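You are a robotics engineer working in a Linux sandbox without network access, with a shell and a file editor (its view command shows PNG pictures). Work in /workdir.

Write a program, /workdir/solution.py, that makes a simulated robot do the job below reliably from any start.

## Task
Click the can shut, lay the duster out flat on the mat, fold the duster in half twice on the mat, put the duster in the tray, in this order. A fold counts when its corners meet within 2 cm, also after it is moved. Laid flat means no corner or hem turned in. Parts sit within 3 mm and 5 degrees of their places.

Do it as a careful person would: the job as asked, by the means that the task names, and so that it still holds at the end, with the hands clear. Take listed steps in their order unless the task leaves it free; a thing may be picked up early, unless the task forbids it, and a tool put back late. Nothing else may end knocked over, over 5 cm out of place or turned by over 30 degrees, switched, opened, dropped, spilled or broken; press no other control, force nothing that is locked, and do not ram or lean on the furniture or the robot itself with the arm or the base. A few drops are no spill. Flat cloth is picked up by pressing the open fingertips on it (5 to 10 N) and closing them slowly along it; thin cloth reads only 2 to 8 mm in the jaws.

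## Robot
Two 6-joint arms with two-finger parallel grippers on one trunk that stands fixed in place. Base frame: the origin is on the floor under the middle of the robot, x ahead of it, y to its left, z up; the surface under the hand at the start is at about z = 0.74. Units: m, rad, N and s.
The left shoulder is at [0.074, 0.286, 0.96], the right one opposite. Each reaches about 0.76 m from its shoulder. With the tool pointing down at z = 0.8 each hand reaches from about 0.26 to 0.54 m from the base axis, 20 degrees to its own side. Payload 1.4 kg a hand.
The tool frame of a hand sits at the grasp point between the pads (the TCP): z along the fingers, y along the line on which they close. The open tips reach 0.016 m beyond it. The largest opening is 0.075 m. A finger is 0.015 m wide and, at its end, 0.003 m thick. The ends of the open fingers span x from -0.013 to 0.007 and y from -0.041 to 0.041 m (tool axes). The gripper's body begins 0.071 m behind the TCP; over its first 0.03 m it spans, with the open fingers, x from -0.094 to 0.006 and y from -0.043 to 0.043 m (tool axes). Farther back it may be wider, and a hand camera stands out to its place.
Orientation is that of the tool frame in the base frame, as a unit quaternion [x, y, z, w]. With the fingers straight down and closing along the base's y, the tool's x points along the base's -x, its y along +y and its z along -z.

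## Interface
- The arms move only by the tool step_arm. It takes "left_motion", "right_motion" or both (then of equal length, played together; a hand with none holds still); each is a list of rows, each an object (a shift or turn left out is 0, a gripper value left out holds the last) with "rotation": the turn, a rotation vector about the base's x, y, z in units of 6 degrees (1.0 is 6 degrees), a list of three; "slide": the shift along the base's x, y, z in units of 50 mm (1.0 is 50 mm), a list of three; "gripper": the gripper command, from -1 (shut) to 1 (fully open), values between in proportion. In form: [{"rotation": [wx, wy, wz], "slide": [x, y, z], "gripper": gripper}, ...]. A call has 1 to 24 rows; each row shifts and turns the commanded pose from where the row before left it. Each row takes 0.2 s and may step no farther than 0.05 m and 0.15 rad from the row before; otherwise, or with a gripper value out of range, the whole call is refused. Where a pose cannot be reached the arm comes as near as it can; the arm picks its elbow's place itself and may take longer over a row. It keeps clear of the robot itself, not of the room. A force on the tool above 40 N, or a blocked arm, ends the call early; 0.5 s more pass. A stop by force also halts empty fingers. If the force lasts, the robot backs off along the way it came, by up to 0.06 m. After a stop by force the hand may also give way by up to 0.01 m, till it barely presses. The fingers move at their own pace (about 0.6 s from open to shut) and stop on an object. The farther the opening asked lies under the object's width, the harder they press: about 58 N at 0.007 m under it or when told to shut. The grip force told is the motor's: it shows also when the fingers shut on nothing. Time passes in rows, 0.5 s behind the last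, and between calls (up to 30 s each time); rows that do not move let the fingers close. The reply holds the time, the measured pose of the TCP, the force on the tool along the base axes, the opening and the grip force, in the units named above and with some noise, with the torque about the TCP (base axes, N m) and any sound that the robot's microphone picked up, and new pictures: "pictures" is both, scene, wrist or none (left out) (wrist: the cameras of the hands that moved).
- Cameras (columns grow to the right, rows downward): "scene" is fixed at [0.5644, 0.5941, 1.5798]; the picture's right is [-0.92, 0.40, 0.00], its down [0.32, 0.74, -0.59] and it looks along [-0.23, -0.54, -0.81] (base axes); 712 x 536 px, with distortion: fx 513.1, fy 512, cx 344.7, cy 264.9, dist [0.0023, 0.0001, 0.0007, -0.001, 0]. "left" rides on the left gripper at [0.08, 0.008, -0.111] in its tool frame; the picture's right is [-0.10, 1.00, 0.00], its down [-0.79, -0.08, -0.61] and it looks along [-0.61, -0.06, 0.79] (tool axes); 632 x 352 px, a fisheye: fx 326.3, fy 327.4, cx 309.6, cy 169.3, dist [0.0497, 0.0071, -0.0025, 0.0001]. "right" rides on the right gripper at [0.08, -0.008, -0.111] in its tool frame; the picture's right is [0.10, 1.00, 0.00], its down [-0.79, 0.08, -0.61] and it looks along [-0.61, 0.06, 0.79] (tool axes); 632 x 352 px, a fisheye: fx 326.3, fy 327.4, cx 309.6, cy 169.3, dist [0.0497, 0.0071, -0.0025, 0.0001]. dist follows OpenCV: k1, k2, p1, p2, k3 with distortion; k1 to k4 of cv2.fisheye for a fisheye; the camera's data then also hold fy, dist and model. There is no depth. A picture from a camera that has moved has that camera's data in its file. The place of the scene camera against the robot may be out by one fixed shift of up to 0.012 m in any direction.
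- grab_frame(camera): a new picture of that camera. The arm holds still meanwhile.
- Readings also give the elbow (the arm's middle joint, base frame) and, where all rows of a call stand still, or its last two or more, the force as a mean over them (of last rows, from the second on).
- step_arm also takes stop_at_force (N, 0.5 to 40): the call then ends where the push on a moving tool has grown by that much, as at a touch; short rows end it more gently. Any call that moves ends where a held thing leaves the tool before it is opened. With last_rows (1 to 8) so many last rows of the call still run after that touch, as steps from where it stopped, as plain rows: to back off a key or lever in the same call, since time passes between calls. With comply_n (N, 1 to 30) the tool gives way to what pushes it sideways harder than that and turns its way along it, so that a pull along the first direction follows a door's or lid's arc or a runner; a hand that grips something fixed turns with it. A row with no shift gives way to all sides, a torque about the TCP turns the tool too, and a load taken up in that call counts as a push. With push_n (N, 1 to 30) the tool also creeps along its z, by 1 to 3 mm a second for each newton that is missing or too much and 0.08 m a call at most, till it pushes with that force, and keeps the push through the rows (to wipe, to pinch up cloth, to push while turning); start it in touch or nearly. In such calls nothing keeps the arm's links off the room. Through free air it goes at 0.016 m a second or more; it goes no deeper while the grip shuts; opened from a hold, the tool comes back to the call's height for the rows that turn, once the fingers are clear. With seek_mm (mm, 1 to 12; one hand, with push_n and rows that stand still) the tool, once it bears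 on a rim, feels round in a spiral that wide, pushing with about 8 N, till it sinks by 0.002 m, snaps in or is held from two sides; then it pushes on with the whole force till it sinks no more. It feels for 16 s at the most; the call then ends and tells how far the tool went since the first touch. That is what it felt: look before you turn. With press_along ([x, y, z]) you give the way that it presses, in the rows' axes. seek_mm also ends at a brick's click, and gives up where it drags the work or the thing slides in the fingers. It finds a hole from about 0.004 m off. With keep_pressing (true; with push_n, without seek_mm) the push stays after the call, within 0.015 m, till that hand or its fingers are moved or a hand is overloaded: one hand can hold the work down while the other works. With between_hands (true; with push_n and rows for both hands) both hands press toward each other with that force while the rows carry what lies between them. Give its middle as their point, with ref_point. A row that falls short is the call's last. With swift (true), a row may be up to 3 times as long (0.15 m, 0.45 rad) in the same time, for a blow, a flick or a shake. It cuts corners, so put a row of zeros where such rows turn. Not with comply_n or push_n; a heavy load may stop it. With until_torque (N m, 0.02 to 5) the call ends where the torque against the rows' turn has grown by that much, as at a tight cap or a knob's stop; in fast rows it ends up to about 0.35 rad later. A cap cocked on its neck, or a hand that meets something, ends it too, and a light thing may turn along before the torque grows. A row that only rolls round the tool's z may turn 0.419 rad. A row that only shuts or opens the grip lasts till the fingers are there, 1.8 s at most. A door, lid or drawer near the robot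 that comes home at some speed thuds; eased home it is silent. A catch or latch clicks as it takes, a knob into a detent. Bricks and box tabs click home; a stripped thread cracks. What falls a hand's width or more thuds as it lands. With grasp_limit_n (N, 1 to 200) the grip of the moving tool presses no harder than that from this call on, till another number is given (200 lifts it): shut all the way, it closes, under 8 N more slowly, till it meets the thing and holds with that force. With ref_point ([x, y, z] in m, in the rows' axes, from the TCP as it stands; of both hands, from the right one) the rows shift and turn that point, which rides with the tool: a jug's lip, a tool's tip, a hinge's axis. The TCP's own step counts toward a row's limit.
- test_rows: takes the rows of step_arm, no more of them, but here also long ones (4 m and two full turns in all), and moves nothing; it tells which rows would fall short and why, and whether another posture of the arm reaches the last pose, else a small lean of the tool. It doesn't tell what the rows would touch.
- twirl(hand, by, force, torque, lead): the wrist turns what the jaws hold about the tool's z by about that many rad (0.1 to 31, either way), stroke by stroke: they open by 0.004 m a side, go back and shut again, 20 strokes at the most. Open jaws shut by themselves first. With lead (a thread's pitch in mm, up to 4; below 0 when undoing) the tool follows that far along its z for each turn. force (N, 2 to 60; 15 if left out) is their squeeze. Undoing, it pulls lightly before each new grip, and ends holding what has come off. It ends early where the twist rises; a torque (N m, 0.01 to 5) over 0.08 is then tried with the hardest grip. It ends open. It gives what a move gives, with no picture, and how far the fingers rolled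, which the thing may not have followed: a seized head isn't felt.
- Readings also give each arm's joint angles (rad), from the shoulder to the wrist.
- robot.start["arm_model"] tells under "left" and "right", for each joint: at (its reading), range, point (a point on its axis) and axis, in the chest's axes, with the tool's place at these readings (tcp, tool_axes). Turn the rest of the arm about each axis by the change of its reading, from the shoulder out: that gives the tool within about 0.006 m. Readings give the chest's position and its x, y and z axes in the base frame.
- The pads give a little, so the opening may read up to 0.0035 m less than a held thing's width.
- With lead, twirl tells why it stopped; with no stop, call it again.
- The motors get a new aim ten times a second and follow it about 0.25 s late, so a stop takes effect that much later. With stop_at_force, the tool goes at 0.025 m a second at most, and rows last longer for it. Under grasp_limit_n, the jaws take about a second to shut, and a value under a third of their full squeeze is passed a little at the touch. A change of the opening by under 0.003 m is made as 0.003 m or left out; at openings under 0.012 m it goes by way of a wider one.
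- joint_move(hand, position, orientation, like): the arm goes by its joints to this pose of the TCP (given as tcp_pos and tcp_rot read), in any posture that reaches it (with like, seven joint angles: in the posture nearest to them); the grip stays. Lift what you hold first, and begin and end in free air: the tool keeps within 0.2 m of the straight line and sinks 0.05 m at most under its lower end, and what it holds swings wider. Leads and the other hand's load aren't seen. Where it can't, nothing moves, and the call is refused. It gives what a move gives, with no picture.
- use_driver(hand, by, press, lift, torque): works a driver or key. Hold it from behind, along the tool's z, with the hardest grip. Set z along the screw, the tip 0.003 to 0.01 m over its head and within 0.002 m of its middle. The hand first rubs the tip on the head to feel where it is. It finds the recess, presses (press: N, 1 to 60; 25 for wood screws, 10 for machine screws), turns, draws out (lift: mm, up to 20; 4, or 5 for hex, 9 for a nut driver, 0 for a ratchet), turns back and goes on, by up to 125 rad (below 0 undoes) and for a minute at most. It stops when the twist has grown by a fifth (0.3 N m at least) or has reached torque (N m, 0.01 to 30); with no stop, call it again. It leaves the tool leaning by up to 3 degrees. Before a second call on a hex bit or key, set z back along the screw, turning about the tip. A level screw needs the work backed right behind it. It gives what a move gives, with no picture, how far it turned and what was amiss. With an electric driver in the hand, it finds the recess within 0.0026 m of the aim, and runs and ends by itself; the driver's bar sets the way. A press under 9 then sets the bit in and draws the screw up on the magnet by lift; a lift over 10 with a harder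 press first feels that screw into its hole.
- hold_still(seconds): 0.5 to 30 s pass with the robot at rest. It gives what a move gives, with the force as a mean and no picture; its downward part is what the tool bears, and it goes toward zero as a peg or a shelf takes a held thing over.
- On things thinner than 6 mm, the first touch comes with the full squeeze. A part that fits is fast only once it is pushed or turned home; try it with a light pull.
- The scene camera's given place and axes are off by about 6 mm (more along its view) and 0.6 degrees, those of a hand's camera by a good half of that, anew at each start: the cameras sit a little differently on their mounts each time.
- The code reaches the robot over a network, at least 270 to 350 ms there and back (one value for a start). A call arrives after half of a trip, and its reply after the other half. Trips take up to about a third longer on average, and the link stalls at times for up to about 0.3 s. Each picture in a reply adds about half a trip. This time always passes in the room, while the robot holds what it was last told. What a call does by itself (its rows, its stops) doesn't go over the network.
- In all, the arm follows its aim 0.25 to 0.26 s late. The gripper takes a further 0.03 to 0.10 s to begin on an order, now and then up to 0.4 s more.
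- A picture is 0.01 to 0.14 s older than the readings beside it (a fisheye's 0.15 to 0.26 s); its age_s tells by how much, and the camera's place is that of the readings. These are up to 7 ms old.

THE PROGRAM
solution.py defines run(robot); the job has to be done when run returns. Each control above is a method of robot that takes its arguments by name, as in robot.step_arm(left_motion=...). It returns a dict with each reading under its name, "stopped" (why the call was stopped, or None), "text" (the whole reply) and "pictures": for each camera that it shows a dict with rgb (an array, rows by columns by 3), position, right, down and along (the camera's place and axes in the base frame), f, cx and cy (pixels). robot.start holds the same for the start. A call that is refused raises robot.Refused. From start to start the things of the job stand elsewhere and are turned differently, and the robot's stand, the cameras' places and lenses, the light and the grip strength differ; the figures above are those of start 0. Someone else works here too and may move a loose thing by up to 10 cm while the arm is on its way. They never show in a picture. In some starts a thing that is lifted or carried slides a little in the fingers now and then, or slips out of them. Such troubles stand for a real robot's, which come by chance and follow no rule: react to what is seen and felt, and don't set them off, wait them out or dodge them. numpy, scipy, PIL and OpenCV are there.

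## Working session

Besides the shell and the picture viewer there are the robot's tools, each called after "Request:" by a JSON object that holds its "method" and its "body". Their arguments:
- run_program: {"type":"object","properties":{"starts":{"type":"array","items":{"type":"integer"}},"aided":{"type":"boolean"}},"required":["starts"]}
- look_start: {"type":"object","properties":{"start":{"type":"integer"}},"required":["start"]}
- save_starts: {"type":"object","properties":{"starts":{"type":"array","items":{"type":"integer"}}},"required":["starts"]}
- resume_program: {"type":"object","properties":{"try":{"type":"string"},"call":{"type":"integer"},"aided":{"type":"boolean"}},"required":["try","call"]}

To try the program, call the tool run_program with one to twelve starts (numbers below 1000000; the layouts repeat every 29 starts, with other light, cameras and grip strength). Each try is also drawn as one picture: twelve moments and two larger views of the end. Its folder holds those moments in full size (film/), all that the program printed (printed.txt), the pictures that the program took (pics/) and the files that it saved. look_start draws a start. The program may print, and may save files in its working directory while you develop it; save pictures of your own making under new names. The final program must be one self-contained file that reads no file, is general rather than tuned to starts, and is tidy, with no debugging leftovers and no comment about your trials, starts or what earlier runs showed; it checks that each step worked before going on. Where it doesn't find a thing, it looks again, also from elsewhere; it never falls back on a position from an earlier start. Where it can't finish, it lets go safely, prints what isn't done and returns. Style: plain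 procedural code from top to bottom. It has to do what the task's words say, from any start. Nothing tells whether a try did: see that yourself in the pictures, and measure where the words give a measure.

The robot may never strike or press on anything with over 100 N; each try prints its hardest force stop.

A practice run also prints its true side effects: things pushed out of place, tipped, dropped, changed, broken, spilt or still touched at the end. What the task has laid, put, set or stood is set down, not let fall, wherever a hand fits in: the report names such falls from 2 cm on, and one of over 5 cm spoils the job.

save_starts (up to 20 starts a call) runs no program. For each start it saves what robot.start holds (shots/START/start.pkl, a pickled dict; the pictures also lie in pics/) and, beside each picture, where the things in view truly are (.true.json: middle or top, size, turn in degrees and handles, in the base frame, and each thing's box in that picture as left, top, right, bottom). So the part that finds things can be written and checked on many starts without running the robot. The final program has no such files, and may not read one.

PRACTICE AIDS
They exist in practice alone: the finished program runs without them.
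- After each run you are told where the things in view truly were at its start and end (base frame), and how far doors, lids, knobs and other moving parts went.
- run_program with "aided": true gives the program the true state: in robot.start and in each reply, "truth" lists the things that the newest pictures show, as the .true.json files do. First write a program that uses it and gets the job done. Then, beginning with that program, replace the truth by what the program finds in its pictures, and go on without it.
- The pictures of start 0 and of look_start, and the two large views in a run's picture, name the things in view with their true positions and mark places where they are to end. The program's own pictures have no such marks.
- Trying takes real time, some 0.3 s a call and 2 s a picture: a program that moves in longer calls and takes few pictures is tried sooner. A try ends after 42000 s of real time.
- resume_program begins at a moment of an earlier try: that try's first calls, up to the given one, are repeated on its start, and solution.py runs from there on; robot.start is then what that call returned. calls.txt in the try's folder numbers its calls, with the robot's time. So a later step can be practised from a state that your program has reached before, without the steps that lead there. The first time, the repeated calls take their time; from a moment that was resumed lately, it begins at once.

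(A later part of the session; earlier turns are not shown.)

```bash
cd /workdir/dev && cat see.py cloth.py
```

```text
# ---------------------------------------------------------------- seeing the duster

HEM = 0.297
STEP = 0.002


def covered(view):
    """The pixels that the robot itself fills."""
    log = view["log"]
    mask = tidy((np.ptp(log, axis=2) < 0.22) & (log.max(2) < 4.3), 5).astype(np.uint8)
    if view["name"] == "scene":
        return mask
    points = project(view, hand_points(*to_true(view["name"], view["pivot"], view["tool"]), view["opening"]))
    fingers = points[:30].reshape(5, 2, 3, 2)
    for part in (fingers[:, 0], fingers[:, 1], fingers[4]):
        cv2.fillConvexPoly(mask, cv2.convexHull(part.reshape(-1, 2).astype(np.int32)), 1)
    return cv2.dilate(mask, np.ones((9, 9), np.uint8))


def duster_borders(view, centre, half, level=0.003):
    """The outlines of the duster's visible parts, largest first: points anticlockwise in even steps, and which are not hidden."""
    cell = 0.0015 if half > 0.2 else 0.001
    grid, log, seen = overhead(view, centre, half, level, cell)
    hidden = ~seen | (overhead(dict(view, log=covered(view)), centre, half, level, cell)[1] > 0)
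    hidden[[0, -1]] = hidden[:, [0, -1]] = True
    hidden = cv2.dilate(hidden.astype(np.uint8), np.ones((5, 5), np.uint8)) > 0
    borders = []
    for part in blobs(tidy(colour(log, "yellow") & seen), 0.0005 / cell ** 2):
        columns, rows = max(cv2.findContours(part.astype(np.uint8), cv2.RETR_EXTERNAL, cv2.CHAIN_APPROX_NONE)[0], key=len)[:, 0].T
        points = sum(np.roll(grid[rows, columns], k, axis=0) for k in (-1, 0, 1)) / 3
        walked = np.r_[0, np.cumsum(np.linalg.norm(np.diff(points, axis=0), axis=1))]
        picks = np.searchsorted(walked, np.arange(0, walked[-1], STEP))
        if cv2.contourArea(points.astype(np.float32), True) < 0:
            picks = picks[::-1]
        borders.append((points[picks], ~hidden[rows, columns][picks]))
    return borders


def duster_border(view, centre, half, level=0.003):
    return (duster_borders(view, centre, half, level) or [(np.zeros((0, 2)), np.zeros(0, bool))])[0]


def hem_from(border, sure, start, way):
    """The straight stretch of outline that leaves a point: a point on it, its direction and its length."""
    found = border[start], unit(border[(start + 10 * way) % len(border)] - border[start]), 0.0
    for reach in (0.025, 0.04, 0.06, 0.08, 0.12, 0.16, 0.2, 0.25):
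        picks = (start + way * np.arange(4, int(reach / STEP))) % len(border)
        middle = border[picks].mean(0)
        along, across = np.linalg.svd(border[picks] - middle, full_matrices=False)[2]
        if not sure[picks].all() or np.abs((border[picks] - middle) @ across).max() > 0.002 + 0.025 * reach:
            break
        found = (middle, along * np.sign(along @ found[1]), reach) if reach < 0.1 else found[:2] + (reach,)
    return found


def corners_of(border, sure):
    """The outline's tips. Ways and hems are the directions and straight lengths to the right and left, seen from outside."""
    ahead, behind = np.roll(border, -10, axis=0) - border, np.roll(border, 10, axis=0) - border
    angles = np.degrees(np.arctan2(behind[:, 1], behind[:, 0]) - np.arctan2(ahead[:, 1], ahead[:, 0])) % 360
    sharpest = np.min([np.roll(angles, k) for k in range(-7, 8)], axis=0) if len(border) else angles
    corners = []
    for i in np.nonzero((angles == sharpest) & (angles < 140) & sure)[0]:
        (a, right, hem_a), (b, left, hem_b) = hem_from(border, sure, i, 1), hem_from(border, sure, i, -1)
        angle, tip = (heading(left) - heading(right)) % 360, border[i]
        if 60 < angle < 120 and min(hem_a, hem_b) > 0:
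            tip = a + right * np.linalg.solve(np.c_[right, -left], b - a)[0]
        blunt = np.linalg.norm(border - tip, axis=1).min()
        corners.append({"tip": tip, "point": border[i], "angle": angle, "inward": heading(right) + angle / 2, "ways": (right, left),
                        "hems": (hem_a, hem_b), "blunt": blunt, "clean": abs(angle - 90) < 15 and min(hem_a, hem_b) > 0.03 and blunt < 0.008})
    return corners


def corners_in(view, centre, half, level=0.003):
    return [corner for part in duster_borders(view, centre, half, level) for corner in corners_of(*part)]


def area_of(border):
    """An outline's area as a share of the whole duster's."""
    return cv2.contourArea(border.astype(np.float32)) / HEM ** 2 if len(border) else 0.0


def corner_at(border, sure, point, inward):
    """The corner at a point of an outline; where the outline is round, a blunt one stands in."""
    near = [c for c in corners_of(border, sure) if length(c["point"] - point) < 0.012 and abs(wrap(c["inward"] - inward)) < 50]
    blunt = {"tip": point, "point": point, "angle": 180, "inward": inward, "ways": (direction(inward - 45), direction(inward + 45)),
             "hems": (0, 0), "blunt": 0.02, "clean": False}
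    return min(near, key=lambda c: length(c["point"] - point), default=blunt)


def outermost(parts, outward, centre=(0, 0), reach=np.inf):
    """The visible corner that stands out farthest in a direction, within reach of a point, or None."""
    found = []
    for border, sure in parts:
        points = border[sure & (np.linalg.norm(border - centre, axis=1) < reach)]
        if len(points):
            found.append(corner_at(border, sure, points[np.argmax(points @ direction(outward))], outward + 180))
    return max(found, key=lambda c: c["point"] @ direction(outward), default=None)


def four_corners(border, face=0.0):
    """The outline's corners toward near right, far right, far left and near left, and the sides that end at them."""
    if not len(border):
        return None, np.zeros(4)
    four = [outermost([(border, np.ones(len(border), bool))], face + outward) for outward in (-135, -45, 45, 135)]
    return four, np.array([length(four[k]["tip"] - four[k - 1]["tip"]) for k in range(4)])


def beyond_mat(border):
    """How far an outline reaches over the mat's edge."""
    x, y, turn, a, b = S["mat"]
    return float((np.abs((border - [x, y]) @ rot([0, 0, turn])[:2, :2]) - [a, b]).max())


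def layer_gap(view, near, inward, level):
    """At a folded corner: the tip that all layers' hems frame, and the way to it from the top layer's tip. Edges show as fine shadows."""
    grid, log, seen = overhead(view, near + 0.03 * direction(inward), 0.075, level, 0.0005)
    hems, lost = np.array([direction(inward - 45), direction(inward + 45)]), -0.04 * direction(inward)
    cloth = blobs(tidy(colour(log, "yellow") & seen), 8000)
    if not cloth:
        return near, lost
    shade = cv2.GaussianBlur(log[..., :2].mean(2), (0, 0), 1.3)
    edge = np.hypot(cv2.Sobel(shade, -1, 1, 0), cv2.Sobel(shade, -1, 0, 1))
    edge /= np.median(edge[cloth[0]]) + 1e-6
    plain = cloth[0] & ~np.any(blobs(edge > 2.7, 70), axis=0)
    top = blobs(cv2.distanceTransform(plain.astype(np.uint8), cv2.DIST_L2, 5) > 10, 1000)

    def tip_of(mask, reach):
        inside = grid[mask] @ hems.T
        return inside[inside.sum(1) < inside.sum(1).min() + reach].min(0) @ hems

    tip = tip_of(cloth[0], 0.03)
    depth = (grid - tip) @ hems.T
    inner = (cv2.erode(cloth[0].astype(np.uint8), np.ones((21, 21), np.uint8)) > 0) & (depth.min(2) > 0.026) & (depth.sum(2) < 0.1)
    DBG[:] = grid, log, top and top[0], ~plain, (edge[inner] > 4).sum() #dbg
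    if not top or (edge[inner] > 4).sum() > 300:
        return tip, lost
    return tip, tip - tip_of(top[0], 0.008) + 0.011 * direction(inward)


# ---------------------------------------------------------------- holding the duster

PRESS = {"push_n": 7, "press_along": [0, 0, -1]}
AWKWARD = 3.5
SPAN = 0.25


def obstacles(hand):
    """Posts on the can, the tray and the other hand."""
    other = OTHER[hand]
    return np.vstack([ring(S["can"], 0.03, 0.045), tray_posts(*S["tray"]), hand_points(*pose(other), opening(other))])


def facing(hand, xy, yaw, lean=0, width=0.04):
    """The cheapest way to stand on a point with the fingers facing about along yaw: its cost and the hand's turn."""
    p, posts, best = above(xy, 0.0), obstacles(hand), (np.inf, None)
    for off in (0, 15, -15, 30, -30, 45, -45):
        if abs(off) / 30 < best[0]:
            R = posed(hand, p, yaw + off, lean)[1]
            cost = (abs(off) / 30 + 4 * (1 + R[2, 2]) + 30 * max(0, 0.2 - margin(hand, p, R))
                    + 300 * max(0, 0.015 - clearance(hand_points(p, R, width), posts)))
            best = min(best, (cost, R), key=lambda choice: choice[0])
    return best


def tilted(R, way, degrees):
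    """The hand's turn with its side toward this way raised."""
    return rot(np.radians(degrees) * np.r_[way[1], -way[0], 0]) @ R


def pinch(hand, xy, R, width=0.04, level=0.008):
    """Press the open fingertips down, close them slowly and lift a little."""
    if not lower(hand, above(xy, level), R, widths={hand: width}):
        return False
    press([hand], width, 5, **PRESS)
    z, roll = height(hand), np.degrees(pose(hand)[1][2, 1]); off = (pose(hand)[0][:2] - xy) @ R[:2, :2] * 1000 #dbg
    shut([hand], 6, **PRESS)
    S["pinched"] = pose(hand)[0][:2]
    move({hand: (above(aim(hand)[0], 0.02), R)}, 0.012, rest=1)
    print(" pinch %s %s w %.0f roll %.1f/%.1f lean %.0f off %.0f %.0f z %.1f up %.0f o %.1f" % (hand, sys._getframe(1).f_code.co_name, width * 1000, np.degrees(R[2, 1]), roll, np.degrees(np.arcsin(-R[2, 0])), *off, z * 1000, height(hand) * 1000, opening(hand) * 1000)) #dbg
    return holding([hand]) and opening(hand) > 0.0012


def take_corner(hand, corner, bite):
    """Pinch a corner this far in from its tip, after a close look at it; a miss is followed by another kind of bite."""
    for deeper, width, tilt in ((0, 0.058, 0), (0.003, 0.045, 0), (0.004, 0.06, 2), (0.006, 0.06, -2)):
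        cost, R = facing(hand, corner["point"], corner["inward"], width=width)
        if cost > AWKWARD:
            continue
        parts = duster_borders(hover(hand, corner["point"], R, 0.07, width), corner["point"], 0.1)
        corner = outermost(parts, corner["inward"] + 180, corner["point"], 0.04)
        if corner is None:
            return False
        if pinch(hand, corner["point"] + (bite + deeper) * direction(corner["inward"]), tilted(R, R[:, 1], tilt), width):
            S["bite"][hand] = (S["pinched"] - corner["point"]) @ direction(corner["inward"])
            return True
    return False


def take_tip(hand, tip, inward):
    """Creep up on a tip that stands out of the heap till the fingers catch its very end."""
    outward = -direction(inward)
    for distance in (0.14, 0.06):
        cost, R = facing(hand, tip + 0.01 * outward, inward, 20)
        if cost > AWKWARD:
            return False
        border, sure = duster_border(hover(hand, tip, R, distance), tip, 0.12, 0.012)
        near = border[sure & (np.linalg.norm(border - tip, axis=1) < 0.3 * distance)]
        if not len(near):
            return False
        tip = near[np.argmax(near @ outward)]
    ahead = unit(-R[:2, 0])
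    if not lower(hand, above(tip - 0.014 * ahead, 0.004), R):
        return False
    for k in range(9):
        if shut([hand]) and opening(hand) > 0.0014:
            print(" crept", k, opening(hand)) #dbg
            return True
        grip([hand], [0.04])
        settle({hand: (above(tip + (0.005 * k - 0.009) * ahead, 0.004), R)}, 0, 1)
    return False


def side_by_side(middle, face, span, level, toe=35):
    """Poses for both hands, level and turned toward each other."""
    return {hand: reaching(hand, above(middle + side * span / 2 * direction(face + 90), level), tool(face - side * toe))
            for hand, side in SIDE.items()}


def sweep(start, face, span, stops, toe=35, **options):
    """Carry both hands side by side through stops: each a way ahead of the start and a height. True if both still hold."""
    paths, last = {hand: [] for hand in HANDS}, {hand: aim(hand) for hand in HANDS}
    for ahead, level in stops:
        goals = side_by_side(start + ahead * direction(face), face, span, level, toe)
        rows = max(len(line(hand, last[hand], goals[hand], 0.025)) for hand in HANDS)
        for hand in HANDS:
            paths[hand] += line(hand, last[hand], goals[hand], rows=rows)
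        last = goals
    play({hand: path + [None] * 2 for hand, path in paths.items()}, **options)
    return holding(HANDS)


def carry(hand, start, way, yaw, stops, **options):
    """Take one hand through stops: each a way from the start and a height."""
    path, last = [], aim(hand)
    for ahead, level in stops:
        goal = reaching(hand, *posed(hand, above(start + ahead * way, level), yaw))
        path, last = path + line(hand, last, goal, 0.018), goal
    return play({hand: path + [None] * 2}, **options)


def release(hands, width=0.016):
    grip(hands, [width] * 3)
    move({hand: reaching(hand, aim(hand)[0] - 0.06 * aim(hand)[1][:, 2], aim(hand)[1]) for hand in hands}, 0.015)


def stand(goals, width):
    """Bring the hands just over these poses, ready to press down."""
    travel({hand: (p + 0.035 * UP, R) for hand, (p, R) in goals.items()}, 0.08, {hand: width for hand in goals})
    return settle({hand: (p + 0.025 * UP, R) for hand, (p, R) in goals.items()}, 0.004, loose=0.012)


def iron(hand, hem, outward):
    """Smooth the duster toward a place on its hem: one finger pins it down and the other strokes outward as the hand opens."""
    way, gaps = direction(outward), np.linspace(0, 0.072, 9)[1:]
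    pin = above(hem - 0.066 * way, 0.003)
    yaw = heading(pin - shoulder(hand))
    if stand({hand: (pin, tilted(posed(hand, pin, yaw + wrap(outward + 90 - yaw, 180), most=40)[1], way, 3.5))}, 0) and press([hand], 0, 9, **PRESS):
        p, R = aim(hand)
        play({hand: [(p + np.r_[gap / 2 * way, 0.025 * gap], R) for gap in gaps] + [None]}, {hand: gaps}, **PRESS)
    move({hand: (above(pose(hand)[0], 0.06), aim(hand)[1])}, 0.02)


def spread(corners):
    """Undo the pinch at corners: stand astride the ridge that it left and open the fingers."""
    spots = {hand: c["point"] + 0.03 * direction(c["inward"]) for hand, c in corners.items()}
    turns = {hand: facing(hand, spots[hand], c["inward"], width=0.05) for hand, c in corners.items()}
    goals = {hand: (above(spots[hand], 0.003), R) for hand, (cost, R) in turns.items() if cost < AWKWARD}
    if goals:
        if stand(goals, 0.02):
            press(goals, 0.02, 9, **PRESS)
            grip(goals, [0.03, 0.04] + [0.05] * 4, **PRESS)
        shift(goals, 0.08 * UP, 0.02)


def set_down():
    """Lower what the hands still hold of the duster, let go of it and draw the hands back."""
    hands = [hand for hand in HANDS if holding([hand])]
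    if hands:
        move({hand: reaching(hand, above(aim(hand)[0], 0.015), aim(hand)[1]) for hand in hands}, 0.025, rest=1)
        release(hands)
    park()


# ---------------------------------------------------------------- laying the duster flat

def near_edge():
    return max(S["mat"][0] - S["mat"][3] + 0.02, 0.245)


def between_hands():
    return (aim("left")[0] + aim("right")[0])[:2] / 2


def find_duster(level=0.003):
    """With the hands out of the way, the duster's outline from the scene picture, or else from a hand's camera."""
    set_down()
    centre, view = S["mat"][:2], look()
    can, score = find_disc(view, LID, S["can"], 0.15, 0.045)
    S["can"] = can if score > 0.35 else S["can"]
    border, sure = duster_border(view, centre + [0.02, 0], 0.48, level)
    for hand, spot in (("right", (0.05, -0.22)), ("left", (0, 0)), ("right", (0, -0.4)), ("left", (0, 0.3))):
        if area_of(border) > 0.06 and sure.mean() > 0.5:
            break
        seen = duster_border(overlook(hand, centre + spot), centre + spot, 0.3, level)
        border, sure = max((border, sure), seen, key=lambda found: area_of(found[0]))
        park([hand])
    return border, sure


def take_two(four):
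    """Take the two near corners of a duster that lies mostly open."""
    face = heading(four[3]["tip"] - four[0]["tip"]) - 90
    return abs(wrap(face)) < 40 and all(take_corner(hand, dict(corner, inward=face - 45 * SIDE[hand]), 0.004)
                                        for hand, corner in (("right", four[0]), ("left", four[3])))


def take_one(border, sure, attempt):
    """Take a corner that lies clear, or else a tip of the heap, or else its middle; gives the hand that holds it."""
    middle = border.mean(0)
    corners = [(facing(hand, c["tip"], c["inward"])[0] + SIDE[hand] - 10 * min(c["hems"]), hand, c)
               for c in corners_of(border, sure) if c["clean"] and area_of(border) > 0.55 for hand in HANDS]
    for _, hand, corner in sorted(corners, key=lambda choice: choice[0])[:2]:
        if take_corner(hand, corner, 0.008):
            return hand
        park()
    hand = min(HANDS, key=lambda hand: length(middle - shoulder(hand)[:2]) + (0.12, 0.12, -0.02)[attempt % 3] * SIDE[hand])
    seen = duster_border(overlook(hand, middle, 0.2), middle, 0.19, 0.015)[0] if area_of(border) < 0.33 else border
    if area_of(seen) < 0.06:
        return None
    middle = (seen.min(0) + seen.max(0)) / 2
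    for turn in np.roll([-135, 180, -90, 135], -attempt)[:3]:
        tip = seen[np.argmax(seen @ direction(turn * -SIDE[hand]))]
        if take_tip(hand, tip, heading(middle - tip)):
            return hand
    cost, R = facing(hand, middle, heading(middle - shoulder(hand)[:2]))
    travel({hand: (above(middle, 0.08), R)}, 0.1, {hand: 0.04})
    return hand if cost < AWKWARD and pinch(hand, middle, R, level=0.03) else None


def trail(hand, start, way, yaw, stops):
    """Let the duster hang from one hand, then draw it onto the mat so that its lowest point, a corner, trails behind."""
    if height(hand) < 0.2:
        move({hand: reaching(hand, above(aim(hand)[0], 0.13), aim(hand)[1])}, 0.03)
        move({hand: posed(hand, above(aim(hand)[0], 0.2), heading(aim(hand)[0] - shoulder(hand)), 10, 60)}, 0.03)
    move({hand: posed(hand, above((start + aim(hand)[0][:2]) / 2, 0.42), yaw, 30, 70)}, 0.03)
    move({hand: posed(hand, above(start, 0.43), yaw, 30, 70)}, 0.03, rest=4)
    report(" hang") #dbg
    for along, level in stops:
        move({hand: posed(hand, above(start + along * direction(way), level), yaw, 20, 70)}, 0.025)
    return holding([hand])


def regrip(hand):
    """Lay the duster down away from the robot and take the corner that trails with the right hand."""
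    start = np.array([0.3, min(S["mat"][1] - 0.05, 0.11)])
    trail(hand, start, 0, heading(start + [0.15, 0] - shoulder(hand)[:2]), [(0.0, 0.39), (0.08, 0.31), (0.25, 0.13), (0.3, 0.04)])
    tail = outermost([find_duster()], 180)
    print(" regrip", tail and (tail["tip"], round(tail["angle"]), tail["hems"])) #dbg
    return tail is not None and (take_tip("right", tail["point"], tail["inward"]) or take_corner("right", tail, 0.004))


def take_hem(least):
    """Trail the duster from the right hand and, if it is long enough, take a hem near the trailing corner with the left."""
    start = np.array([S["mat"][0] / 2 + 0.19, min(S["mat"][1] + 0.13, 0.265)])
    if not trail("right", start, -100, 70, [(0.0, 0.39), (0.1, 0.32), (0.31, 0.13)]):
        return False
    spot, held = start - [0, 0.01], pose("right")[0][:2]
    parts = duster_borders(hover("left", spot, posed("left", above(spot, 0.1), -80)[1], 0.17), spot, 0.19)
    tail = outermost(parts, 80)
    print(" tail", tail and (tail["tip"], round(tail["angle"]), tail["hems"], round(length(tail["point"] - held), 3))) #dbg
    if tail is None or length(tail["point"] - held) < least:
        return False
    side = 0 if tail["hems"][1] < 0.05 < tail["hems"][0] else 1
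    border = np.vstack([border for border, _ in parts])
    spot = border[np.argmin(np.linalg.norm(border - tail["point"] - 0.06 * tail["ways"][side], axis=1))]
    inward = direction(heading(spot - tail["point"]) + (90, -90)[side])
    cost, R = facing("left", spot, heading(held - spot))
    if cost > AWKWARD:
        return False
    travel({"left": (above(spot + 0.012 * inward, 0.04), R)}, 0.06, {"left": 0.04})
    return any(pinch("left", spot + bite * inward, tilted(R, R[:, 1] * (R[:2, 1] @ inward), tilt))
               for bite, tilt in ((0.008, 3), (0.024, 0), (0.012, 5)))


def take_neighbour():
    """Hang the duster between a corner and the far hem, lay the corner that hangs lowest on the mat and take it instead of the hem."""
    start = np.array([near_edge(), S["mat"][1]])
    sweep(start, 0, 0.26, [(0.06, 0.2)], 60)
    sweep(start, 0, 0.3, [(0.0, 0.27)], 60)
    if not sweep(start, 0, 0.3, [(0.0, 0.24), (0.1, 0.17), (0.27, 0.05)], 50):
        return False
    move({"left": reaching("left", aim("left")[0] - 0.03 * UP, aim("left")[1])}, 0.015, rest=1)
    grip(["left"], [0.02, 0.04, 0.04])
    spot, held = start + [0.07, 0], pose("right")[0][:2]
    corner = outermost(duster_borders(hover("left", spot, posed("left", above(spot, 0.1), -30)[1], 0.16), spot, 0.19), 170)
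    print(" next", corner and (corner["tip"], round(corner["angle"]), corner["hems"], round(length(corner["tip"] - held), 3))); report(" wedge") #dbg
    return corner is not None and length(corner["point"] - held) > 0.17 and take_corner("left", corner, 0.008)


def open_out(hand):
    """From any hold on the duster, work on till the hands hold two neighbouring corners."""
    for least in (0.27, 0.2):
        if hand == "right" and take_hem(least):
            return take_neighbour()
        park([OTHER[hand]])
        if not (holding([hand]) and regrip(hand)):
            return False
        hand = "right"
    return False


def lay_out(span):
    """Let the duster hang from two corners far out, then draw it flat onto the mat toward the robot."""
    start = np.array([max(S["mat"][0] - S["mat"][3] + 0.032, 0.266), S["mat"][1] + 0.005])
    far = next((ahead for ahead in np.arange(0.38, 0.28, -0.01)
                if min(margin(hand, *goal) for hand, goal in side_by_side(start + [ahead, 0], 0, span, 0.3).items()) > 0.15), 0.28)
    sweep(between_hands(), 0, span - 0.025, [(0.03, 0.15)])
    if sweep(start, 0, span - 0.01, [(far - 0.27, 0.32)]):
        sweep(start, 0, span, [(far, 0.3), (far - 0.01, 0.25), (far - 0.15, 0.17), (0.13, 0.095)])
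        sweep(start, 0, span + 0.018, [(0.06, 0.04), (0.0, 0.012)])


def best_side(four, sides, stuck):
    """The side to hang the duster from, counted from the near one: it has true corners, and the duster is short across it."""
    faults = [abs(sides[k] - HEM + 0.007) + 0.5 * (sides[k - 1] + sides[k - 3])
              + sum(0.0003 * min(abs(c["angle"] - 90), 40) for c in (four[k - 1], four[k])) for k in range(4)]
    print(" faults", (np.array(faults) - 0.29) * 1000) #dbg
    return int(np.argmin(np.add(faults, [0.2 if stuck else -0.02, 0.008, 1, 0])))


def steer(four, by):
    """Press on two opposite corners and steer the duster to the mat's middle, turning it by this angle."""
    right, left = (four[k + (by < -20)]["point"] for k in (0, 2))
    middle, goal = (right + left) / 2, np.array([max(S["mat"][0] - 0.02, 0.402), S["mat"][1]])
    radius, paths = length(left - right) / 2 - 0.045, {hand: [] for hand in HANDS}
    for t in np.linspace(0, 1, 17):
        for hand, side in SIDE.items():
            spot = middle + t * (goal - middle) + side * radius * direction(heading(left - right) + t * by)
            paths[hand].append(reaching(hand, above(spot, 0.0), tool((t - 0.5) * by - 15 * side)))
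    going = stand({hand: paths[hand][0] for hand in HANDS}, 0) and press(HANDS, 0, 10, **PRESS)
    for k in range(1, 17, 4):
        going = going and play({hand: [(np.r_[p[:2], aim(hand)[0][2]], R) for p, R in paths[hand][k:k + 4]] for hand in HANDS}, **PRESS)
    shift(HANDS, 0.08 * UP, 0.02)


def lies_flat(border, least):
    """Whether an outline is that of the whole duster, with no corner or hem turned in."""
    four, sides = four_corners(border)
    across = [length(four[k]["point"] - four[k + 2]["point"]) for k in (0, 1)]
    print("flat? %.3f" % area_of(border), sides, np.array(across), [(round(c["angle"]), round(c["blunt"] * 1000)) for c in four], "%.3f" % beyond_mat(border)); report(" truly t=%.0f" % S["reply"]["time"]) #dbg
    return (area_of(border) > least and sides.min() > 0.26 and min(across) > 0.388
            and (area_of(border) > least + 0.025 or all(c["blunt"] < 0.008 and c["angle"] < 110 for c in four[1:3])))


def lay_flat():
    """Work the duster open till it lies flat on the mat within both hands' reach; gives its corners, or None."""
    passes, before, laid, pinched = 0, 0.0, 0, False
    for attempt in range(12):
        if S["reply"]["time"] > LIMIT: return None #dbg
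        border, sure = find_duster()
        if pinched and area_of(border) > 0.8:
            four, _ = four_corners(border)
            spread({"right": four[0], "left": four[3]})
            border, sure = find_duster()
        if not len(border):
            continue
        (four, sides), pinched = four_corners(border), False
        flat = lies_flat(border, max(0.895, 0.935 - 0.01 * laid))
        if area_of(border) > min(0.42 + 0.1 * passes, 0.8) and sides.max() > 0.25:
            side = 0 if flat else best_side(four, sides, area_of(border) < before + 0.3 * (0.95 - before))
            by = wrap(90 - heading(four[side - 1]["tip"] - four[side]["tip"]))
            print(" side", "NRFL"[side], round(by)) #dbg
            if abs(by) > 30 or min(four[0]["point"][0], four[3]["point"][0]) < 0.232 or (flat and beyond_mat(border) > 0.006):
                steer(four, np.clip(by, -100, 100))
                four, sides = four_corners(find_duster()[0])
                report(" turned") #dbg
            elif flat:
                return four
            passes, before = passes + 1, 0.0 if side else area_of(border)
            if not flat and 0.18 < sides[0] < 0.33 and take_two(four):
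                laid, pinched = laid + 1, True
                lay_out(np.clip(sides[0], 0.245, 0.265))
        else:
            passes, before = 0, 0.0
            hand = take_one(border, sure, attempt)
            if hand and open_out(hand):
                laid, pinched = laid + 1, True
                lay_out(0.258)
    return None
```

```bash
cd /workdir/dev && cat fold.py main.py tray.py dbg.py mk.sh
```

```text
# ---------------------------------------------------------------- folding

HANG = 0.345
MEET = 0.0185


def lower_corner(view, hand):
    """The corner of the lower layer on this hand's side, or None."""
    side, held = SIDE[hand], on_plane(view, project(view, pose(hand)[0]))[0]
    tips = [c for c in corners_in(view, pose(hand)[0][:2], 0.14) if abs(wrap(c["inward"] + 45 * side)) < 30
            and 60 < c["angle"] < 125 and min(c["hems"]) > 0.02 and length(c["point"] - held) > 0.022]
    print(" lower", hand, [(c["tip"], round(c["angle"]), round(c["blunt"] * 1000)) for c in tips]) #dbg
    return min(tips, key=lambda c: c["tip"] @ direction(-45 * side))["tip"] if tips else None


def lay_half(start, face):
    """Let the duster hang free and lay its lower half on the mat; gives the lower corners, or None."""
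    sweep(start, face, SPAN, [(-0.035, HANG)])
    sweep(start, face, SPAN, [(-0.035, 0.26), (0.045, 0.19), (0.215, 0.09), (0.14, 0.075)])
    tips = {}
    for ahead in (0.08, 0.05, 0.02):
        if not sweep(start, face, SPAN, [(ahead, 0.04)], pictures="wrist"):
            break
        for hand, view in views().items():
            tip = lower_corner(view, hand)
            if tip is not None:
                tips[hand] = tip
        if len(tips) == 2:
            return tips
    return None


def check_corner(hand, corner, inward, level):
    """Look closely at a folded corner; gives its tip and how far apart its layers end."""
    spot = corner + 0.03 * direction(inward)
    view = hover(hand, spot, posed(hand, above(spot, 0.08), inward)[1], 0.075)
    tip, gap = layer_gap(view, corner, inward, level)
    keep_view(view, hand, sys._getframe(1).f_code.co_name, tip, gap, inward, level) #dbg
    return tip, length(gap)


def corners_meet(eye, four, level):
    """Whether the duster's own four corners meet; one that is rolled back gets a stroke and a second look."""
    inward = heading(four[2]["tip"] - four[0]["tip"])
    corner, gap = check_corner(eye, four[0]["tip"], inward, level)
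    if gap > MEET:
        park([eye])
        iron("left", corner + 0.012 * direction(inward), inward + 180)
        park(["left"])
        gap = check_corner(eye, corner, inward, level)[1]
    return gap < MEET


def fold_once(four):
    """Hang the duster from two corners, lay its lower half on the mat and bring the held corners back onto the other two."""
    if not take_two(four):
        return False
    start, face = np.array([max(0.305, S["mat"][0] - S["mat"][3] + 0.035), S["mat"][1]]), 0.0
    for _ in range(4):
        if not sweep(between_hands(), 0, SPAN, [(0.06, 0.15), (0.08, HANG)]):
            return False
        tips = lay_half(start, face)
        if tips:
            across, aside = tips["left"] - tips["right"], (tips["left"] + tips["right"])[1] / 2 - S["mat"][1]
            print(" half x %.3f aside %.0f across %.0f turn %.0f" % ((tips["left"] + tips["right"])[0] / 2, aside * 1000, length(across) * 1000, heading(across) - 90)) #dbg
            if length(across) > HEM - 0.014 and abs(aside) + 0.25 * abs(across[0]) < 0.028:
                break
            start[1] = np.clip(start[1] - 0.7 * aside, S["mat"][1] - 0.03, S["mat"][1] + 0.03)
            face = np.clip(face - 0.6 * (heading(across) - 90), -12, 12)
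    else:
        return False
    face = heading(across) - 90
    inward = {hand: face - 45 * side for hand, side in SIDE.items()}
    spots = {hand: tips[hand] + (S["bite"][hand] + 0.001) * direction(inward[hand]) for hand in HANDS}
    middle = (spots["left"] + spots["right"]) / 2
    sweep(middle, face, SPAN, [(0.012, 0.03), (0.002, 0.014)])
    settle({hand: (above(spots[hand], 0.008), aim(hand)[1]) for hand in HANDS}, 0.003, 2)
    print(" placed", [np.round((pose(hand)[0] - above(spots[hand], 0)) * 1000) for hand in HANDS], S["bite"]) #dbg
    release(HANDS)
    pairs("released") #dbg
    spread({hand: {"point": tips[hand], "inward": inward[hand]} for hand in HANDS})
    return max(check_corner(hand, tips[hand], inward[hand], 0.003)[1] for hand in HANDS) < MEET


def find_strip():
    """The middles of the right and left ends of the duster, if it lies folded once on the mat."""
    border, sure = find_duster()
    four, sides = four_corners(border)
    print("strip? %.3f" % area_of(border), sides, four and [(round(c["angle"]), round(c["blunt"] * 1000)) for c in four]); pairs(" truly") #dbg
    if not (0.44 < area_of(border) < 0.54 and sides[::2].min() > 0.265 and np.abs(sides[1::2] - HEM / 2 + 0.006).max() < 0.02 and beyond_mat(border) < 0.01):
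        return None
    return (four[0]["tip"] + four[1]["tip"]) / 2, (four[2]["tip"] + four[3]["tip"]) / 2


def find_end(spot, inward, yaw):
    """Look at an end of the folded duster from above; gives its right and left corners, seen from outside, or None."""
    view = hover("left", spot - 0.035 * direction(yaw), posed("left", above(spot, 0.1), yaw)[1], 0.13, OPEN)
    ends = []
    for side in (-1, 1):
        near = spot + side * HEM / 4 * direction(inward + 90)
        tips = [c["tip"] for c in corners_in(view, spot, 0.14, 0.004) if abs(wrap(c["inward"] - inward + 45 * side)) < 30
                and 55 < c["angle"] < 125 and max(c["hems"]) > 0.02 and length(c["tip"] - near) < 0.03]
        ends.append(min(tips, key=lambda tip: tip @ direction(inward - 45 * side), default=near))
    print(" end", ends) #dbg
    return ends


def scoop(hand, spot, yaw, step, width, push):
    """One finger pins the layers down; the other slides along the mat and pushes their edges up into a ridge against it."""
    way = direction(yaw - 90)
    middle = spot + (width / 2 - 0.006) * way
    upright = posed(hand, above(middle, 0), yaw, most=40)[1]

    def astride(gap):
        return tilted(upright, way, np.degrees(step / max(gap + 0.003, 0.025)) + 1.1)

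    travel({hand: (above(middle - 0.006 * way, 0.046), astride(width))}, 0.06, {hand: width})
    if not (lower(hand, above(middle, 0.011), astride(width)) and press([hand], width, 7, **push)):
        return False
    film(hand, "r%.1f" % np.degrees(pose(hand)[1][2, 1])); trace = ["slid %.0f" % (length(middle - pose(hand)[0][:2]) * 1000)] #dbg
    middle = pose(hand)[0][:2]
    S["pinched"] = middle + (width / 2 - 0.006) * way
    for gap in np.linspace(width, 0, 6)[1:]:
        ahead = middle + (width - max(gap, 0.006)) / 2 * way - pose(hand)[0][:2]
        goal = aim(hand)[0] + np.r_[ahead, 0], astride(gap) @ pose(hand)[1].T @ aim(hand)[1]
        if not play({hand: line(hand, aim(hand), goal, rows=2)}, {hand: [gap + width / 10, gap]}, **push):
            grip([hand], [opening(hand)] * 4, **push)
            trace.append("STOP") #dbg
        trace.append("%.1f/%.0f/%.0f" % (np.degrees(abs(pose(hand)[1][2, 1]) - abs(astride(gap)[2, 1])), (middle + (width - opening(hand)) / 2 * way - pose(hand)[0][:2]) @ way * 1000, S["reply"][hand + "_wrist_force"][2])) #dbg
    shut([hand], 1)
    print(" scoop", *trace, "o %.1f" % (opening(hand) * 1000)); film(hand, "o%.1f" % (opening(hand) * 1000)) #dbg
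    return holding([hand])


def let_go(hand, way):
    """Open the fingers, nudge the ridge that they held over toward the hem and rise."""
    grip([hand], [0.02, 0.03, 0.03, 0.03])
    shift([hand], np.r_[0.02 * way, 0.0], 0.01)
    shift([hand], 0.05 * UP)


def lift_clear(hand, way, yaw, corner):
    """Lift what was scooped up off a corner's place; if a layer stays lying there, lay the rest back."""
    start = pose(hand)[0][:2]
    carry(hand, start, way, yaw, [(0.025, 0.03), (0.06, 0.055)], pictures="wrist")
    _, log, seen = overhead(hand_view(hand), corner, 0.008, 0.002, 0.002)
    print(" behind %.2f seen %.2f" % (colour(log, "yellow").mean(), seen.mean())); film(hand, "lift"); pairs("lifted") #dbg
    if holding([hand]) and (colour(log, "yellow") & seen).mean() < 0.4:
        return True
    carry(hand, start, way, yaw, [(0.025, 0.03), (0.0, 0.014)])
    let_go(hand, -way)
    iron(hand, start - 0.045 * way, heading(-way))
    return False


def fold_again(right, left, attempt):
    """Scoop up the strip's left end, carry it over onto the right end and smooth its hem out."""
    hand, face, width = "left", heading(left - right), (0.046, 0.056, 0.046)[attempt]
    (d, c), (b, a) = find_end(left, face + 180, face - 90), find_end(right, face, face - 90)
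    yaw, way, spot = heading(c - d), unit(a - d), d + (0.42, 0.3, 0.5)[attempt] * (c - d)
    if not (scoop(hand, spot, yaw, 0.0019, width, dict(PRESS, push_n=12)) and lift_clear(hand, way, yaw, d + 0.025 * direction(yaw - 45))):
        return False
    start, yaw = S["pinched"], 2 * heading(way) + 180 - yaw
    far = (d + a - 2 * start) @ way
    carry(hand, start, way, yaw, [(0.11, 0.07), (far - 0.06, 0.055), (far - 0.015, 0.022)])
    settle({hand: (above(start + far * way, 0.014), aim(hand)[1])}, 0.002, 2)
    film(hand, "coming"); pairs("coming") #dbg
    let_go(hand, way)
    for share in (0.55, 0.18):
        iron(hand, a + share * (b - a) - 0.008 * way, heading(way))
    return True


def square_corners(border, face=0.0):
    """An outline's corners if it is that of the duster folded twice, else None."""
    four, sides = four_corners(border, face)
    print("square? %.3f" % area_of(border), sides); pairs(" truly") #dbg
    even = np.abs(sides - HEM / 2).max() < 0.025 and np.abs(sides[:2] - sides[2:]).max() < 0.023
    return four if 0.21 < area_of(border) < 0.3 and even else None


def stow(four, attempt):
    """Take the folded duster by its closed corner, where all layers pull alike, and draw it over the rim into the tray."""
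    hand, width = "left", (0.047, 0.052, 0.047)[attempt]
    S["tray"] = search_tray() or S["tray"]
    face, spot = heading(four[2]["tip"] - four[0]["tip"]), four[2]["point"]
    view = hover(hand, spot + 0.02 * direction(face - 90), posed(hand, above(spot, 0), face - 90, most=40)[1], 0.08)
    corner = outermost(duster_borders(view, spot, 0.1, 0.005), face, spot, 0.04)
    if corner is None or not scoop(hand, corner["point"], face - 90, 0.0024, width, dict(PRESS, push_n=9.5)):
        return False
    pairs("scooped") #dbg
    if opening(hand) < (0.0028, 0.0024, 0.0015)[attempt]:
        release([hand], 0.04)
        return False
    carry(hand, pose(hand)[0][:2], direction(face), face - 90, [(0.0, 0.03), (0.01, 0.045)])
    middle, face = S["tray"][0], wrap(S["tray"][1], 90) + 50
    carry(hand, middle, direction(face), face - 90, [(-0.15, 0.07), (-0.06, 0.09), (0.01, 0.09)])
    pairs("rim") #dbg
    if not holding([hand]):
        return False
    carry(hand, middle, direction(face), face - 90, [(0.04, 0.03), (0.058, 0.01)])
    release([hand], 0.04)
    return True


def lies_in_tray():
    """Whether the duster lies in the tray as a small square whose corners meet."""
    set_down()
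    middle, turn = S["tray"]
    four = square_corners(duster_border(overlook("left", middle, 0.2), middle, 0.19, 0.01)[0], turn)
    return four is not None and length((four[0]["tip"] + four[2]["tip"]) / 2 - middle) < 0.035 and corners_meet("left", four, 0.012)


# ---------------------------------------------------------------- the job

STEPS = ("click the can shut", "lay the duster out flat", "fold the duster in half twice", "put the duster in the tray")


def fold_and_stow():
    """One go at the duster, from however it lies. The number of steps that are done is kept up to date."""
    S["done"], four = 1, lay_flat()
    mark("flat %s" % bool(four)) #dbg
    if four is None:
        return
    S["done"] = 2
    if not fold_once(four):
        return
    for attempt in range(3):
        ends = find_strip()
        mark("once") #dbg
        if ends is None or fold_again(*ends, attempt):
            break
    for attempt in range(3):
        four = square_corners(find_duster()[0])
        if four is None or not corners_meet("right", four, 0.007):
            S["done"] = 2
            return
        S["done"], four = 3, square_corners(find_duster()[0]) or four
        mark("twice") #dbg
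        if stow(four, attempt):
            mark("stowed") #dbg
            S["done"] = 4 if lies_in_tray() else 2
            return


def do_job():
    if not (survey() and close_can()):
        return
    mark("can") #dbg
    S["done"] = 1
    for _ in range(ROUNDS):
        if S["reply"]["time"] > LIMIT: return #dbg
        slide_can()
        park()
        clear_mat()
        mark("tray") #dbg
        if "tray" in S:
            fold_and_stow()
        set_down()
        if S["done"] == len(STEPS):
            break
    if "tray_home" in S and S["done"] == len(STEPS):
        move_tray(lambda tray: S["tray_home"], np.zeros((0, 3)), 0.015)
        pairs("home") #dbg


def run(robot):
    begin(robot)
    setup() #dbg
    try:
        do_job()
    except robot.Refused as refusal:
        print("The robot refused a move:", refusal)
        for hand in HANDS:
            restart(hand)
        if S["done"] == 0 and "lid_from" in S:
            put_lid_down("right")
        set_down()
    missing = STEPS[S["done"]:]
    print("Not done: " + ", ".join(missing) + "." if missing else "The job is done.")


# ---------------------------------------------------------------- the tray

def wall_grip(tray, wall, along, flip, lean):
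    """The hand's pose on one of the tray's walls."""
    middle, turn = tray
    xy = middle + (TRAY_SIDE / 2 - 0.003) * direction(turn + wall) + along * direction(turn + wall + 90)
    return above(xy, 0.013), tool(turn + wall + flip, lean)


def slide_tray(tray, goal, posts):
    """Slide the tray by one wall; gives the hand's poses at the start and the end, or None."""
    hand = "left"
    goal = goal[0], tray[1] + wrap(goal[1] - tray[1], 90)

    def cost(choice):
        poses = [wall_grip(place, *choice) for place in (tray, goal)]
        return (abs(choice[1]) * 10 + abs(choice[3]) / 20 + 30 * max(0, 0.3 - min(margin(hand, *p) for p in poses))
                + sum(abs(wrap(heading(-R[:, 0]) - heading(p - shoulder(hand)))) / 180 for p, R in poses)
                + 150 * max(0, 0.03 - min(clearance(hand_points(*p, 0.045), posts) for p in poses)))

    choice = min(((wall, along, flip, lean) for wall in (0, 90, 180, 270) for along in (-0.06, 0, 0.06)
                  for flip in (-90, 90) for lean in (0, 10, 20)), key=cost)
    p, R = wall_grip(tray, *choice)
    travel({hand: (p + 0.035 * UP, R)}, widths={hand: 0.045})
    settle({hand: (p + 0.03 * UP, R)}, 0.004)
    if not (shift([hand], -0.028 * UP, 0.005, stop_at_force=8) and settle({hand: (p, R)}, 0.003)):
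        return None
    grip([hand], [0], grasp_limit_n=25)
    if not 0.0015 < opening(hand) < 0.012:
        return None
    before, off = pose(hand), aim(hand)[0] - pose(hand)[0]
    rows = int(max(length(goal[0] - tray[0]) / 0.015, abs(goal[1] - tray[1]) / 4)) + 1
    path = [wall_grip((tray[0] + t * (goal[0] - tray[0]), tray[1] + t * (goal[1] - tray[1])), *choice) for t in np.arange(1, rows + 1) / rows]
    play({hand: [(q + off * UP, Q) for q, Q in path] + [None] * 2})
    settle({hand: path[-1]}, 0.004, 1)
    return before, pose(hand)


def move_tray(goal, posts, tolerance):
    """Bring the tray to a place, looking after each slide. The place that it came from is kept."""
    slid = None
    for attempt in range(5):
        tray = search_tray()
        if tray is None:
            park()
            continue
        if slid and "tray_home" not in S:
            (p0, R0), (p1, R1) = slid
            back = R0 @ R1.T
            S["tray_home"] = p0[:2] + back[:2, :2] @ (tray[0] - p1[:2]), tray[1] + heading(back[:, 0])
        S["tray"], place = tray, goal(tray)
        if length(place[0] - tray[0]) < tolerance and abs(wrap(place[1] - tray[1], 90)) < 6:
            return True
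        if attempt < 4:
            slid = slide_tray(tray, place, posts)
            grip(["left"], [0.045] * 2, grasp_limit_n=200)
            shift(["left"], 0.06 * UP, 0.02)
            park()
    return False


def clear_mat():
    """Slide the tray off the mat, to its left."""
    x, y, turn, _, half = S["mat"]
    return move_tray(lambda tray: (np.array([np.clip(tray[0][0], x - 0.05, 0.5), y + half + 0.145]), np.degrees(turn)), np.zeros((0, 3)), 0.015)
import time, pickle, os
np.set_printoptions(precision=3, suppress=True, linewidth=170)
T0 = time.time()
def truth(name="duster"):
    for cam in ("scene", "right", "left"):
        g = S["robot"].grab_frame(camera=cam); r = [t for t in g["truth"] if t["name"] == name]
        if cam == "scene": LAST[:] = [g["pictures"][cam]]
        if r: return r[0]
    return {"centre": None}
def frame():
    m = np.array([t for t in S["robot"].start["truth"] if t["name"] == "mat"][0]["top"]) if "off" not in S else None
    if m is not None: S["off"] = m
    return lambda p: np.r_[S["mat"][:2], 0] + (np.array(p) - S["off"] * [1, 1, 0]) @ rot([0, 0, S["mat"][2]]).T
def cloth(tag=""):
    t = truth(); c = frame()(t["own_corners"])
    d = [round(float(np.linalg.norm(c[i] - c[j])), 3) for i, j in [(0, 1), (1, 2), (2, 3), (3, 0), (0, 2), (1, 3)]]
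    print("%.0f" % S["reply"]["time"], tag, c.round(3).tolist(), t["lies_open"], t["top_z"], d)
    return c
def show(tag, hands=HANDS):
    r = S["reply"]
    print("%.0f %s" % (r["time"], tag), *["%s p%s aim%s f%s o%.4f" % (h[0], pose(h)[0], aim(h)[0], r[h + "_wrist_force"], r[h + "_opening"]) for h in hands], (r["stopped"] or "")[24:90])
def keep():
    pickle.dump({k: v for k, v in S.items() if k not in ("robot", "reply")}, open("state.pkl", "wb"))
def restore(robot, name):
    begin(robot); a = S["aim"]
    S.update(pickle.load(open("/workdir/runs/%s/state.pkl" % name, "rb"))); [restart(h) for h in HANDS]
def both(x,yc,w,h,yaw=25,step=0.025,least=15,**o):
    move({hd: posed(hd,above((x,yc+w/2*SIDE[hd]),h),-yaw*SIDE[hd],least,65) for hd in HANDS},step,**o)
def note(tag):
    c = frame()(truth()["own_corners"]); 
    print("%.0f"%S["reply"]["time"], tag, (c*100).round(0).astype(int).tolist(), *["%s%s %.1f"%(h[0],(pose(h)[0]*100).round(0).astype(int).tolist(),opening(h)*1000) for h in HANDS if opening(h)<0.03])
    return c
def dists(c): return [round(length(c[i]-c[j])*100) for i,j in [(0,1),(1,2),(2,3),(3,0),(0,2),(1,3)]]
def startno(): return int(os.getcwd().split('start')[-1])
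def true_corners(): return frame()(truth()['own_corners'])
def report(tag):
    t=truth(); c=frame()(t['own_corners']); print(tag,'open %.2f top %.3f'%(t['lies_open'],t['top_z']),dists(c)); return c,frame()(t['centre']),t['lies_open']
import sys
_play=play
def play(paths,widths=None,**o):
    ok=_play(paths,widths,**o); r=S['reply']; f=sys._getframe(1); names=[]
    while f and len(names)<3:
        if f.f_code.co_name not in ('move','shift','grip','<genexpr>'): names.append(f.f_code.co_name)
        f=f.f_back
    with open('log.txt','a') as out:
        print('%.0f'%r['time'],'<'.join(names[:2]),*['%s %s d%s y%.0f p%.0f r%.1f f%s o%.1f'%(h[0],np.round((pose(h)[0]-TABLE*UP)*1000).astype(int),np.round((aim(h)[0]-pose(h)[0])*1000).astype(int),heading(pose(h)[1][:,1])-90,np.degrees(np.arcsin(-pose(h)[1][2,0])),np.degrees(np.arcsin(pose(h)[1][2,1])),np.round(r[h+'_wrist_force']).astype(int),opening(h)*1000) for h in paths],'STOP '+r['stopped'][:110] if r['stopped'] else '',r.get('heard') or '',*[l[:150] for l in r['text'].split('\n') if not l.startswith(('left_','right_','left joints','right joints','time','chest','stopped','heard')) and 'picture' not in l and l.strip()],file=out)
    return ok
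def pairs(tag):
    t=truth(); c=frame()(t['own_corners']); print(tag,'open %.2f top %.3f'%(t['lies_open'],t['top_z']),((c-TABLE*UP)*1000).round().astype(int).tolist(),[round(length(c[i]-c[j])*1000) for i,j in [(0,1),(1,2),(2,3),(3,0),(0,2),(1,3)]]); return c
import builtins
def print(*a,file=None):
    if file is not None: return builtins.print(*a,file=file)
    with open('notes.txt','a') as out: builtins.print(*a,file=out)
LAST=[]; COUNT=[0]
def shot(tag):
    v=make_view('scene',S['reply'],LAST[0]); size=315; c=S['mat'][:2]+[-0.01,0.03]; g=np.linspace(0.25,-0.25,size); X,Y=np.meshgrid(c[0]+g,c[1]+g,indexing='ij')
    px=project(v,np.c_[X.ravel(),Y.ravel(),np.full(X.size,TABLE+0.003)]).reshape(size,size,2); COUNT[0]+=1
    cv2.imwrite('s%03d_%s.jpg'%(COUNT[0],tag.strip().replace(' ','_').replace('?','')),sample(v['rgb'],px)[:,:,::-1]); return COUNT[0]
def report(tag):
    t=truth(); c=frame()(t['own_corners']); print('#%d'%shot('%s %.2f'%(tag,t['lies_open'])),tag.strip(),'%.2f'%t['lies_open'],dists(c),'z',np.round((c[:,2]-TABLE)*100).astype(int)); return c
def pairs(tag):
    t=truth(); c=frame()(t['own_corners']); print('#%d'%shot(tag),tag.strip(),'%.2f'%t['lies_open'],((c-TABLE*UP)*1000).round().astype(int).tolist(),sorted(round(length(c[i]-c[j])*1000) for i,j in [(0,1),(1,2),(2,3),(3,0),(0,2),(1,3)])); return c
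def mark(tag):
    print('== %s t=%.0f'%(tag,S['reply']['time'])); keep()
def film(hand,tag):
    im=(S['reply'] if hand in S['reply'].get('pictures',{}) else S['robot'].grab_frame(camera=hand))['pictures'][hand]['rgb'][::-1,::-1,::-1]; COUNT[0]+=1; cv2.imwrite('w%03d_%s.jpg'%(COUNT[0],tag),im)
def pairs(tag):
    t=truth(); c=frame()(t['own_corners']); c=c[np.argsort(c[:,1])]
    print('#%d'%shot(tag),tag.strip(),'%.2f'%t['lies_open'],((c-TABLE*UP)*1000).round().astype(int).tolist(),[d for d in sorted(round(length(c[i]-c[j])*1000) for i,j in [(0,1),(1,2),(2,3),(3,0),(0,2),(1,3)]) if d<200][-2:]); return c
def pop_queue():
    L=open('/workdir/dev/queue.txt').read().strip().split('\n'); open('/workdir/dev/queue.txt','w').write('\n'.join(L[1:]+L[:1])); return eval(L[0])
def peek(hand, tag, tip, inward):
    v = hover(hand, tip + 0.015 * direction(inward), posed(hand, above(tip, 0.06), inward)[1], 0.06, OPEN); c = pairs(tag + hand[0])
    pickle.dump(({k: x for k, x in v.items() if k != "log"}, {k: x for k, x in S.items() if k in ("error", "tip", "mat", "white", "tray")}, c, tip, inward), open("p%03d_%s.pkl" % (COUNT[0], tag), "wb"))
DBG=[]
def keep_view(v, hand, tag, tip, gap, inward, level):
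    tag='tray' if level>0.01 else 'twice' if level>0.005 else 'once'; c = pairs(tag + hand[0]); print(' gap %.0f (%.0f,%.0f) e%d'%(length(gap)*1000,*(-gap*1000),DBG[4] if DBG else -1))
    pickle.dump(({k: x for k, x in v.items() if k != "log"}, {k: x for k, x in S.items() if k in ("error", "tip", "mat", "white", "tray")}, c, tip, inward), open("p%03d_%s.pkl" % (COUNT[0], tag), "wb"))
_fold_once=fold_once
def fold_once(four):
    c=true_corners(); S['roles']=[int(np.argmin(np.linalg.norm(c[:,:2]-four[k]['point'],axis=1))) for k in (1,0,3,2)]; return _fold_once(four)
def pairs(tag):
    t=truth(); c=frame()(t['own_corners']); c=c[S.get('roles',np.argsort(c[:,2]))]
    print('#%d'%shot(tag),tag.strip(),'%.2f'%t['lies_open'],((c-TABLE*UP)*1000).round().astype(int).tolist()); return c
#!/bin/bash
cd /workdir/dev; cat "$@" > ../solution.py; python3 - <<'P'
import ast,builtins,collections
src=open('/workdir/solution.py').read(); t=ast.parse(src)
c=collections.Counter(n.name for n in t.body if isinstance(n,ast.FunctionDef))
print('dups',[k for k,v in c.items() if v>1])
g={}; exec(src,g)
import symtable
def walk(s):
    for y in s.get_symbols():
        if y.is_global() and y.is_referenced() and y.get_name() not in g and not hasattr(builtins,y.get_name()): print('undefined',y.get_name(),'in',s.get_name())
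        if s.get_type()=='function' and y.is_local() and y.get_name() in c: print('shadow',y.get_name(),'in',s.get_name())
    for k in s.get_children(): walk(k)
walk(symtable.symtable(src,'s','exec'))
P
```

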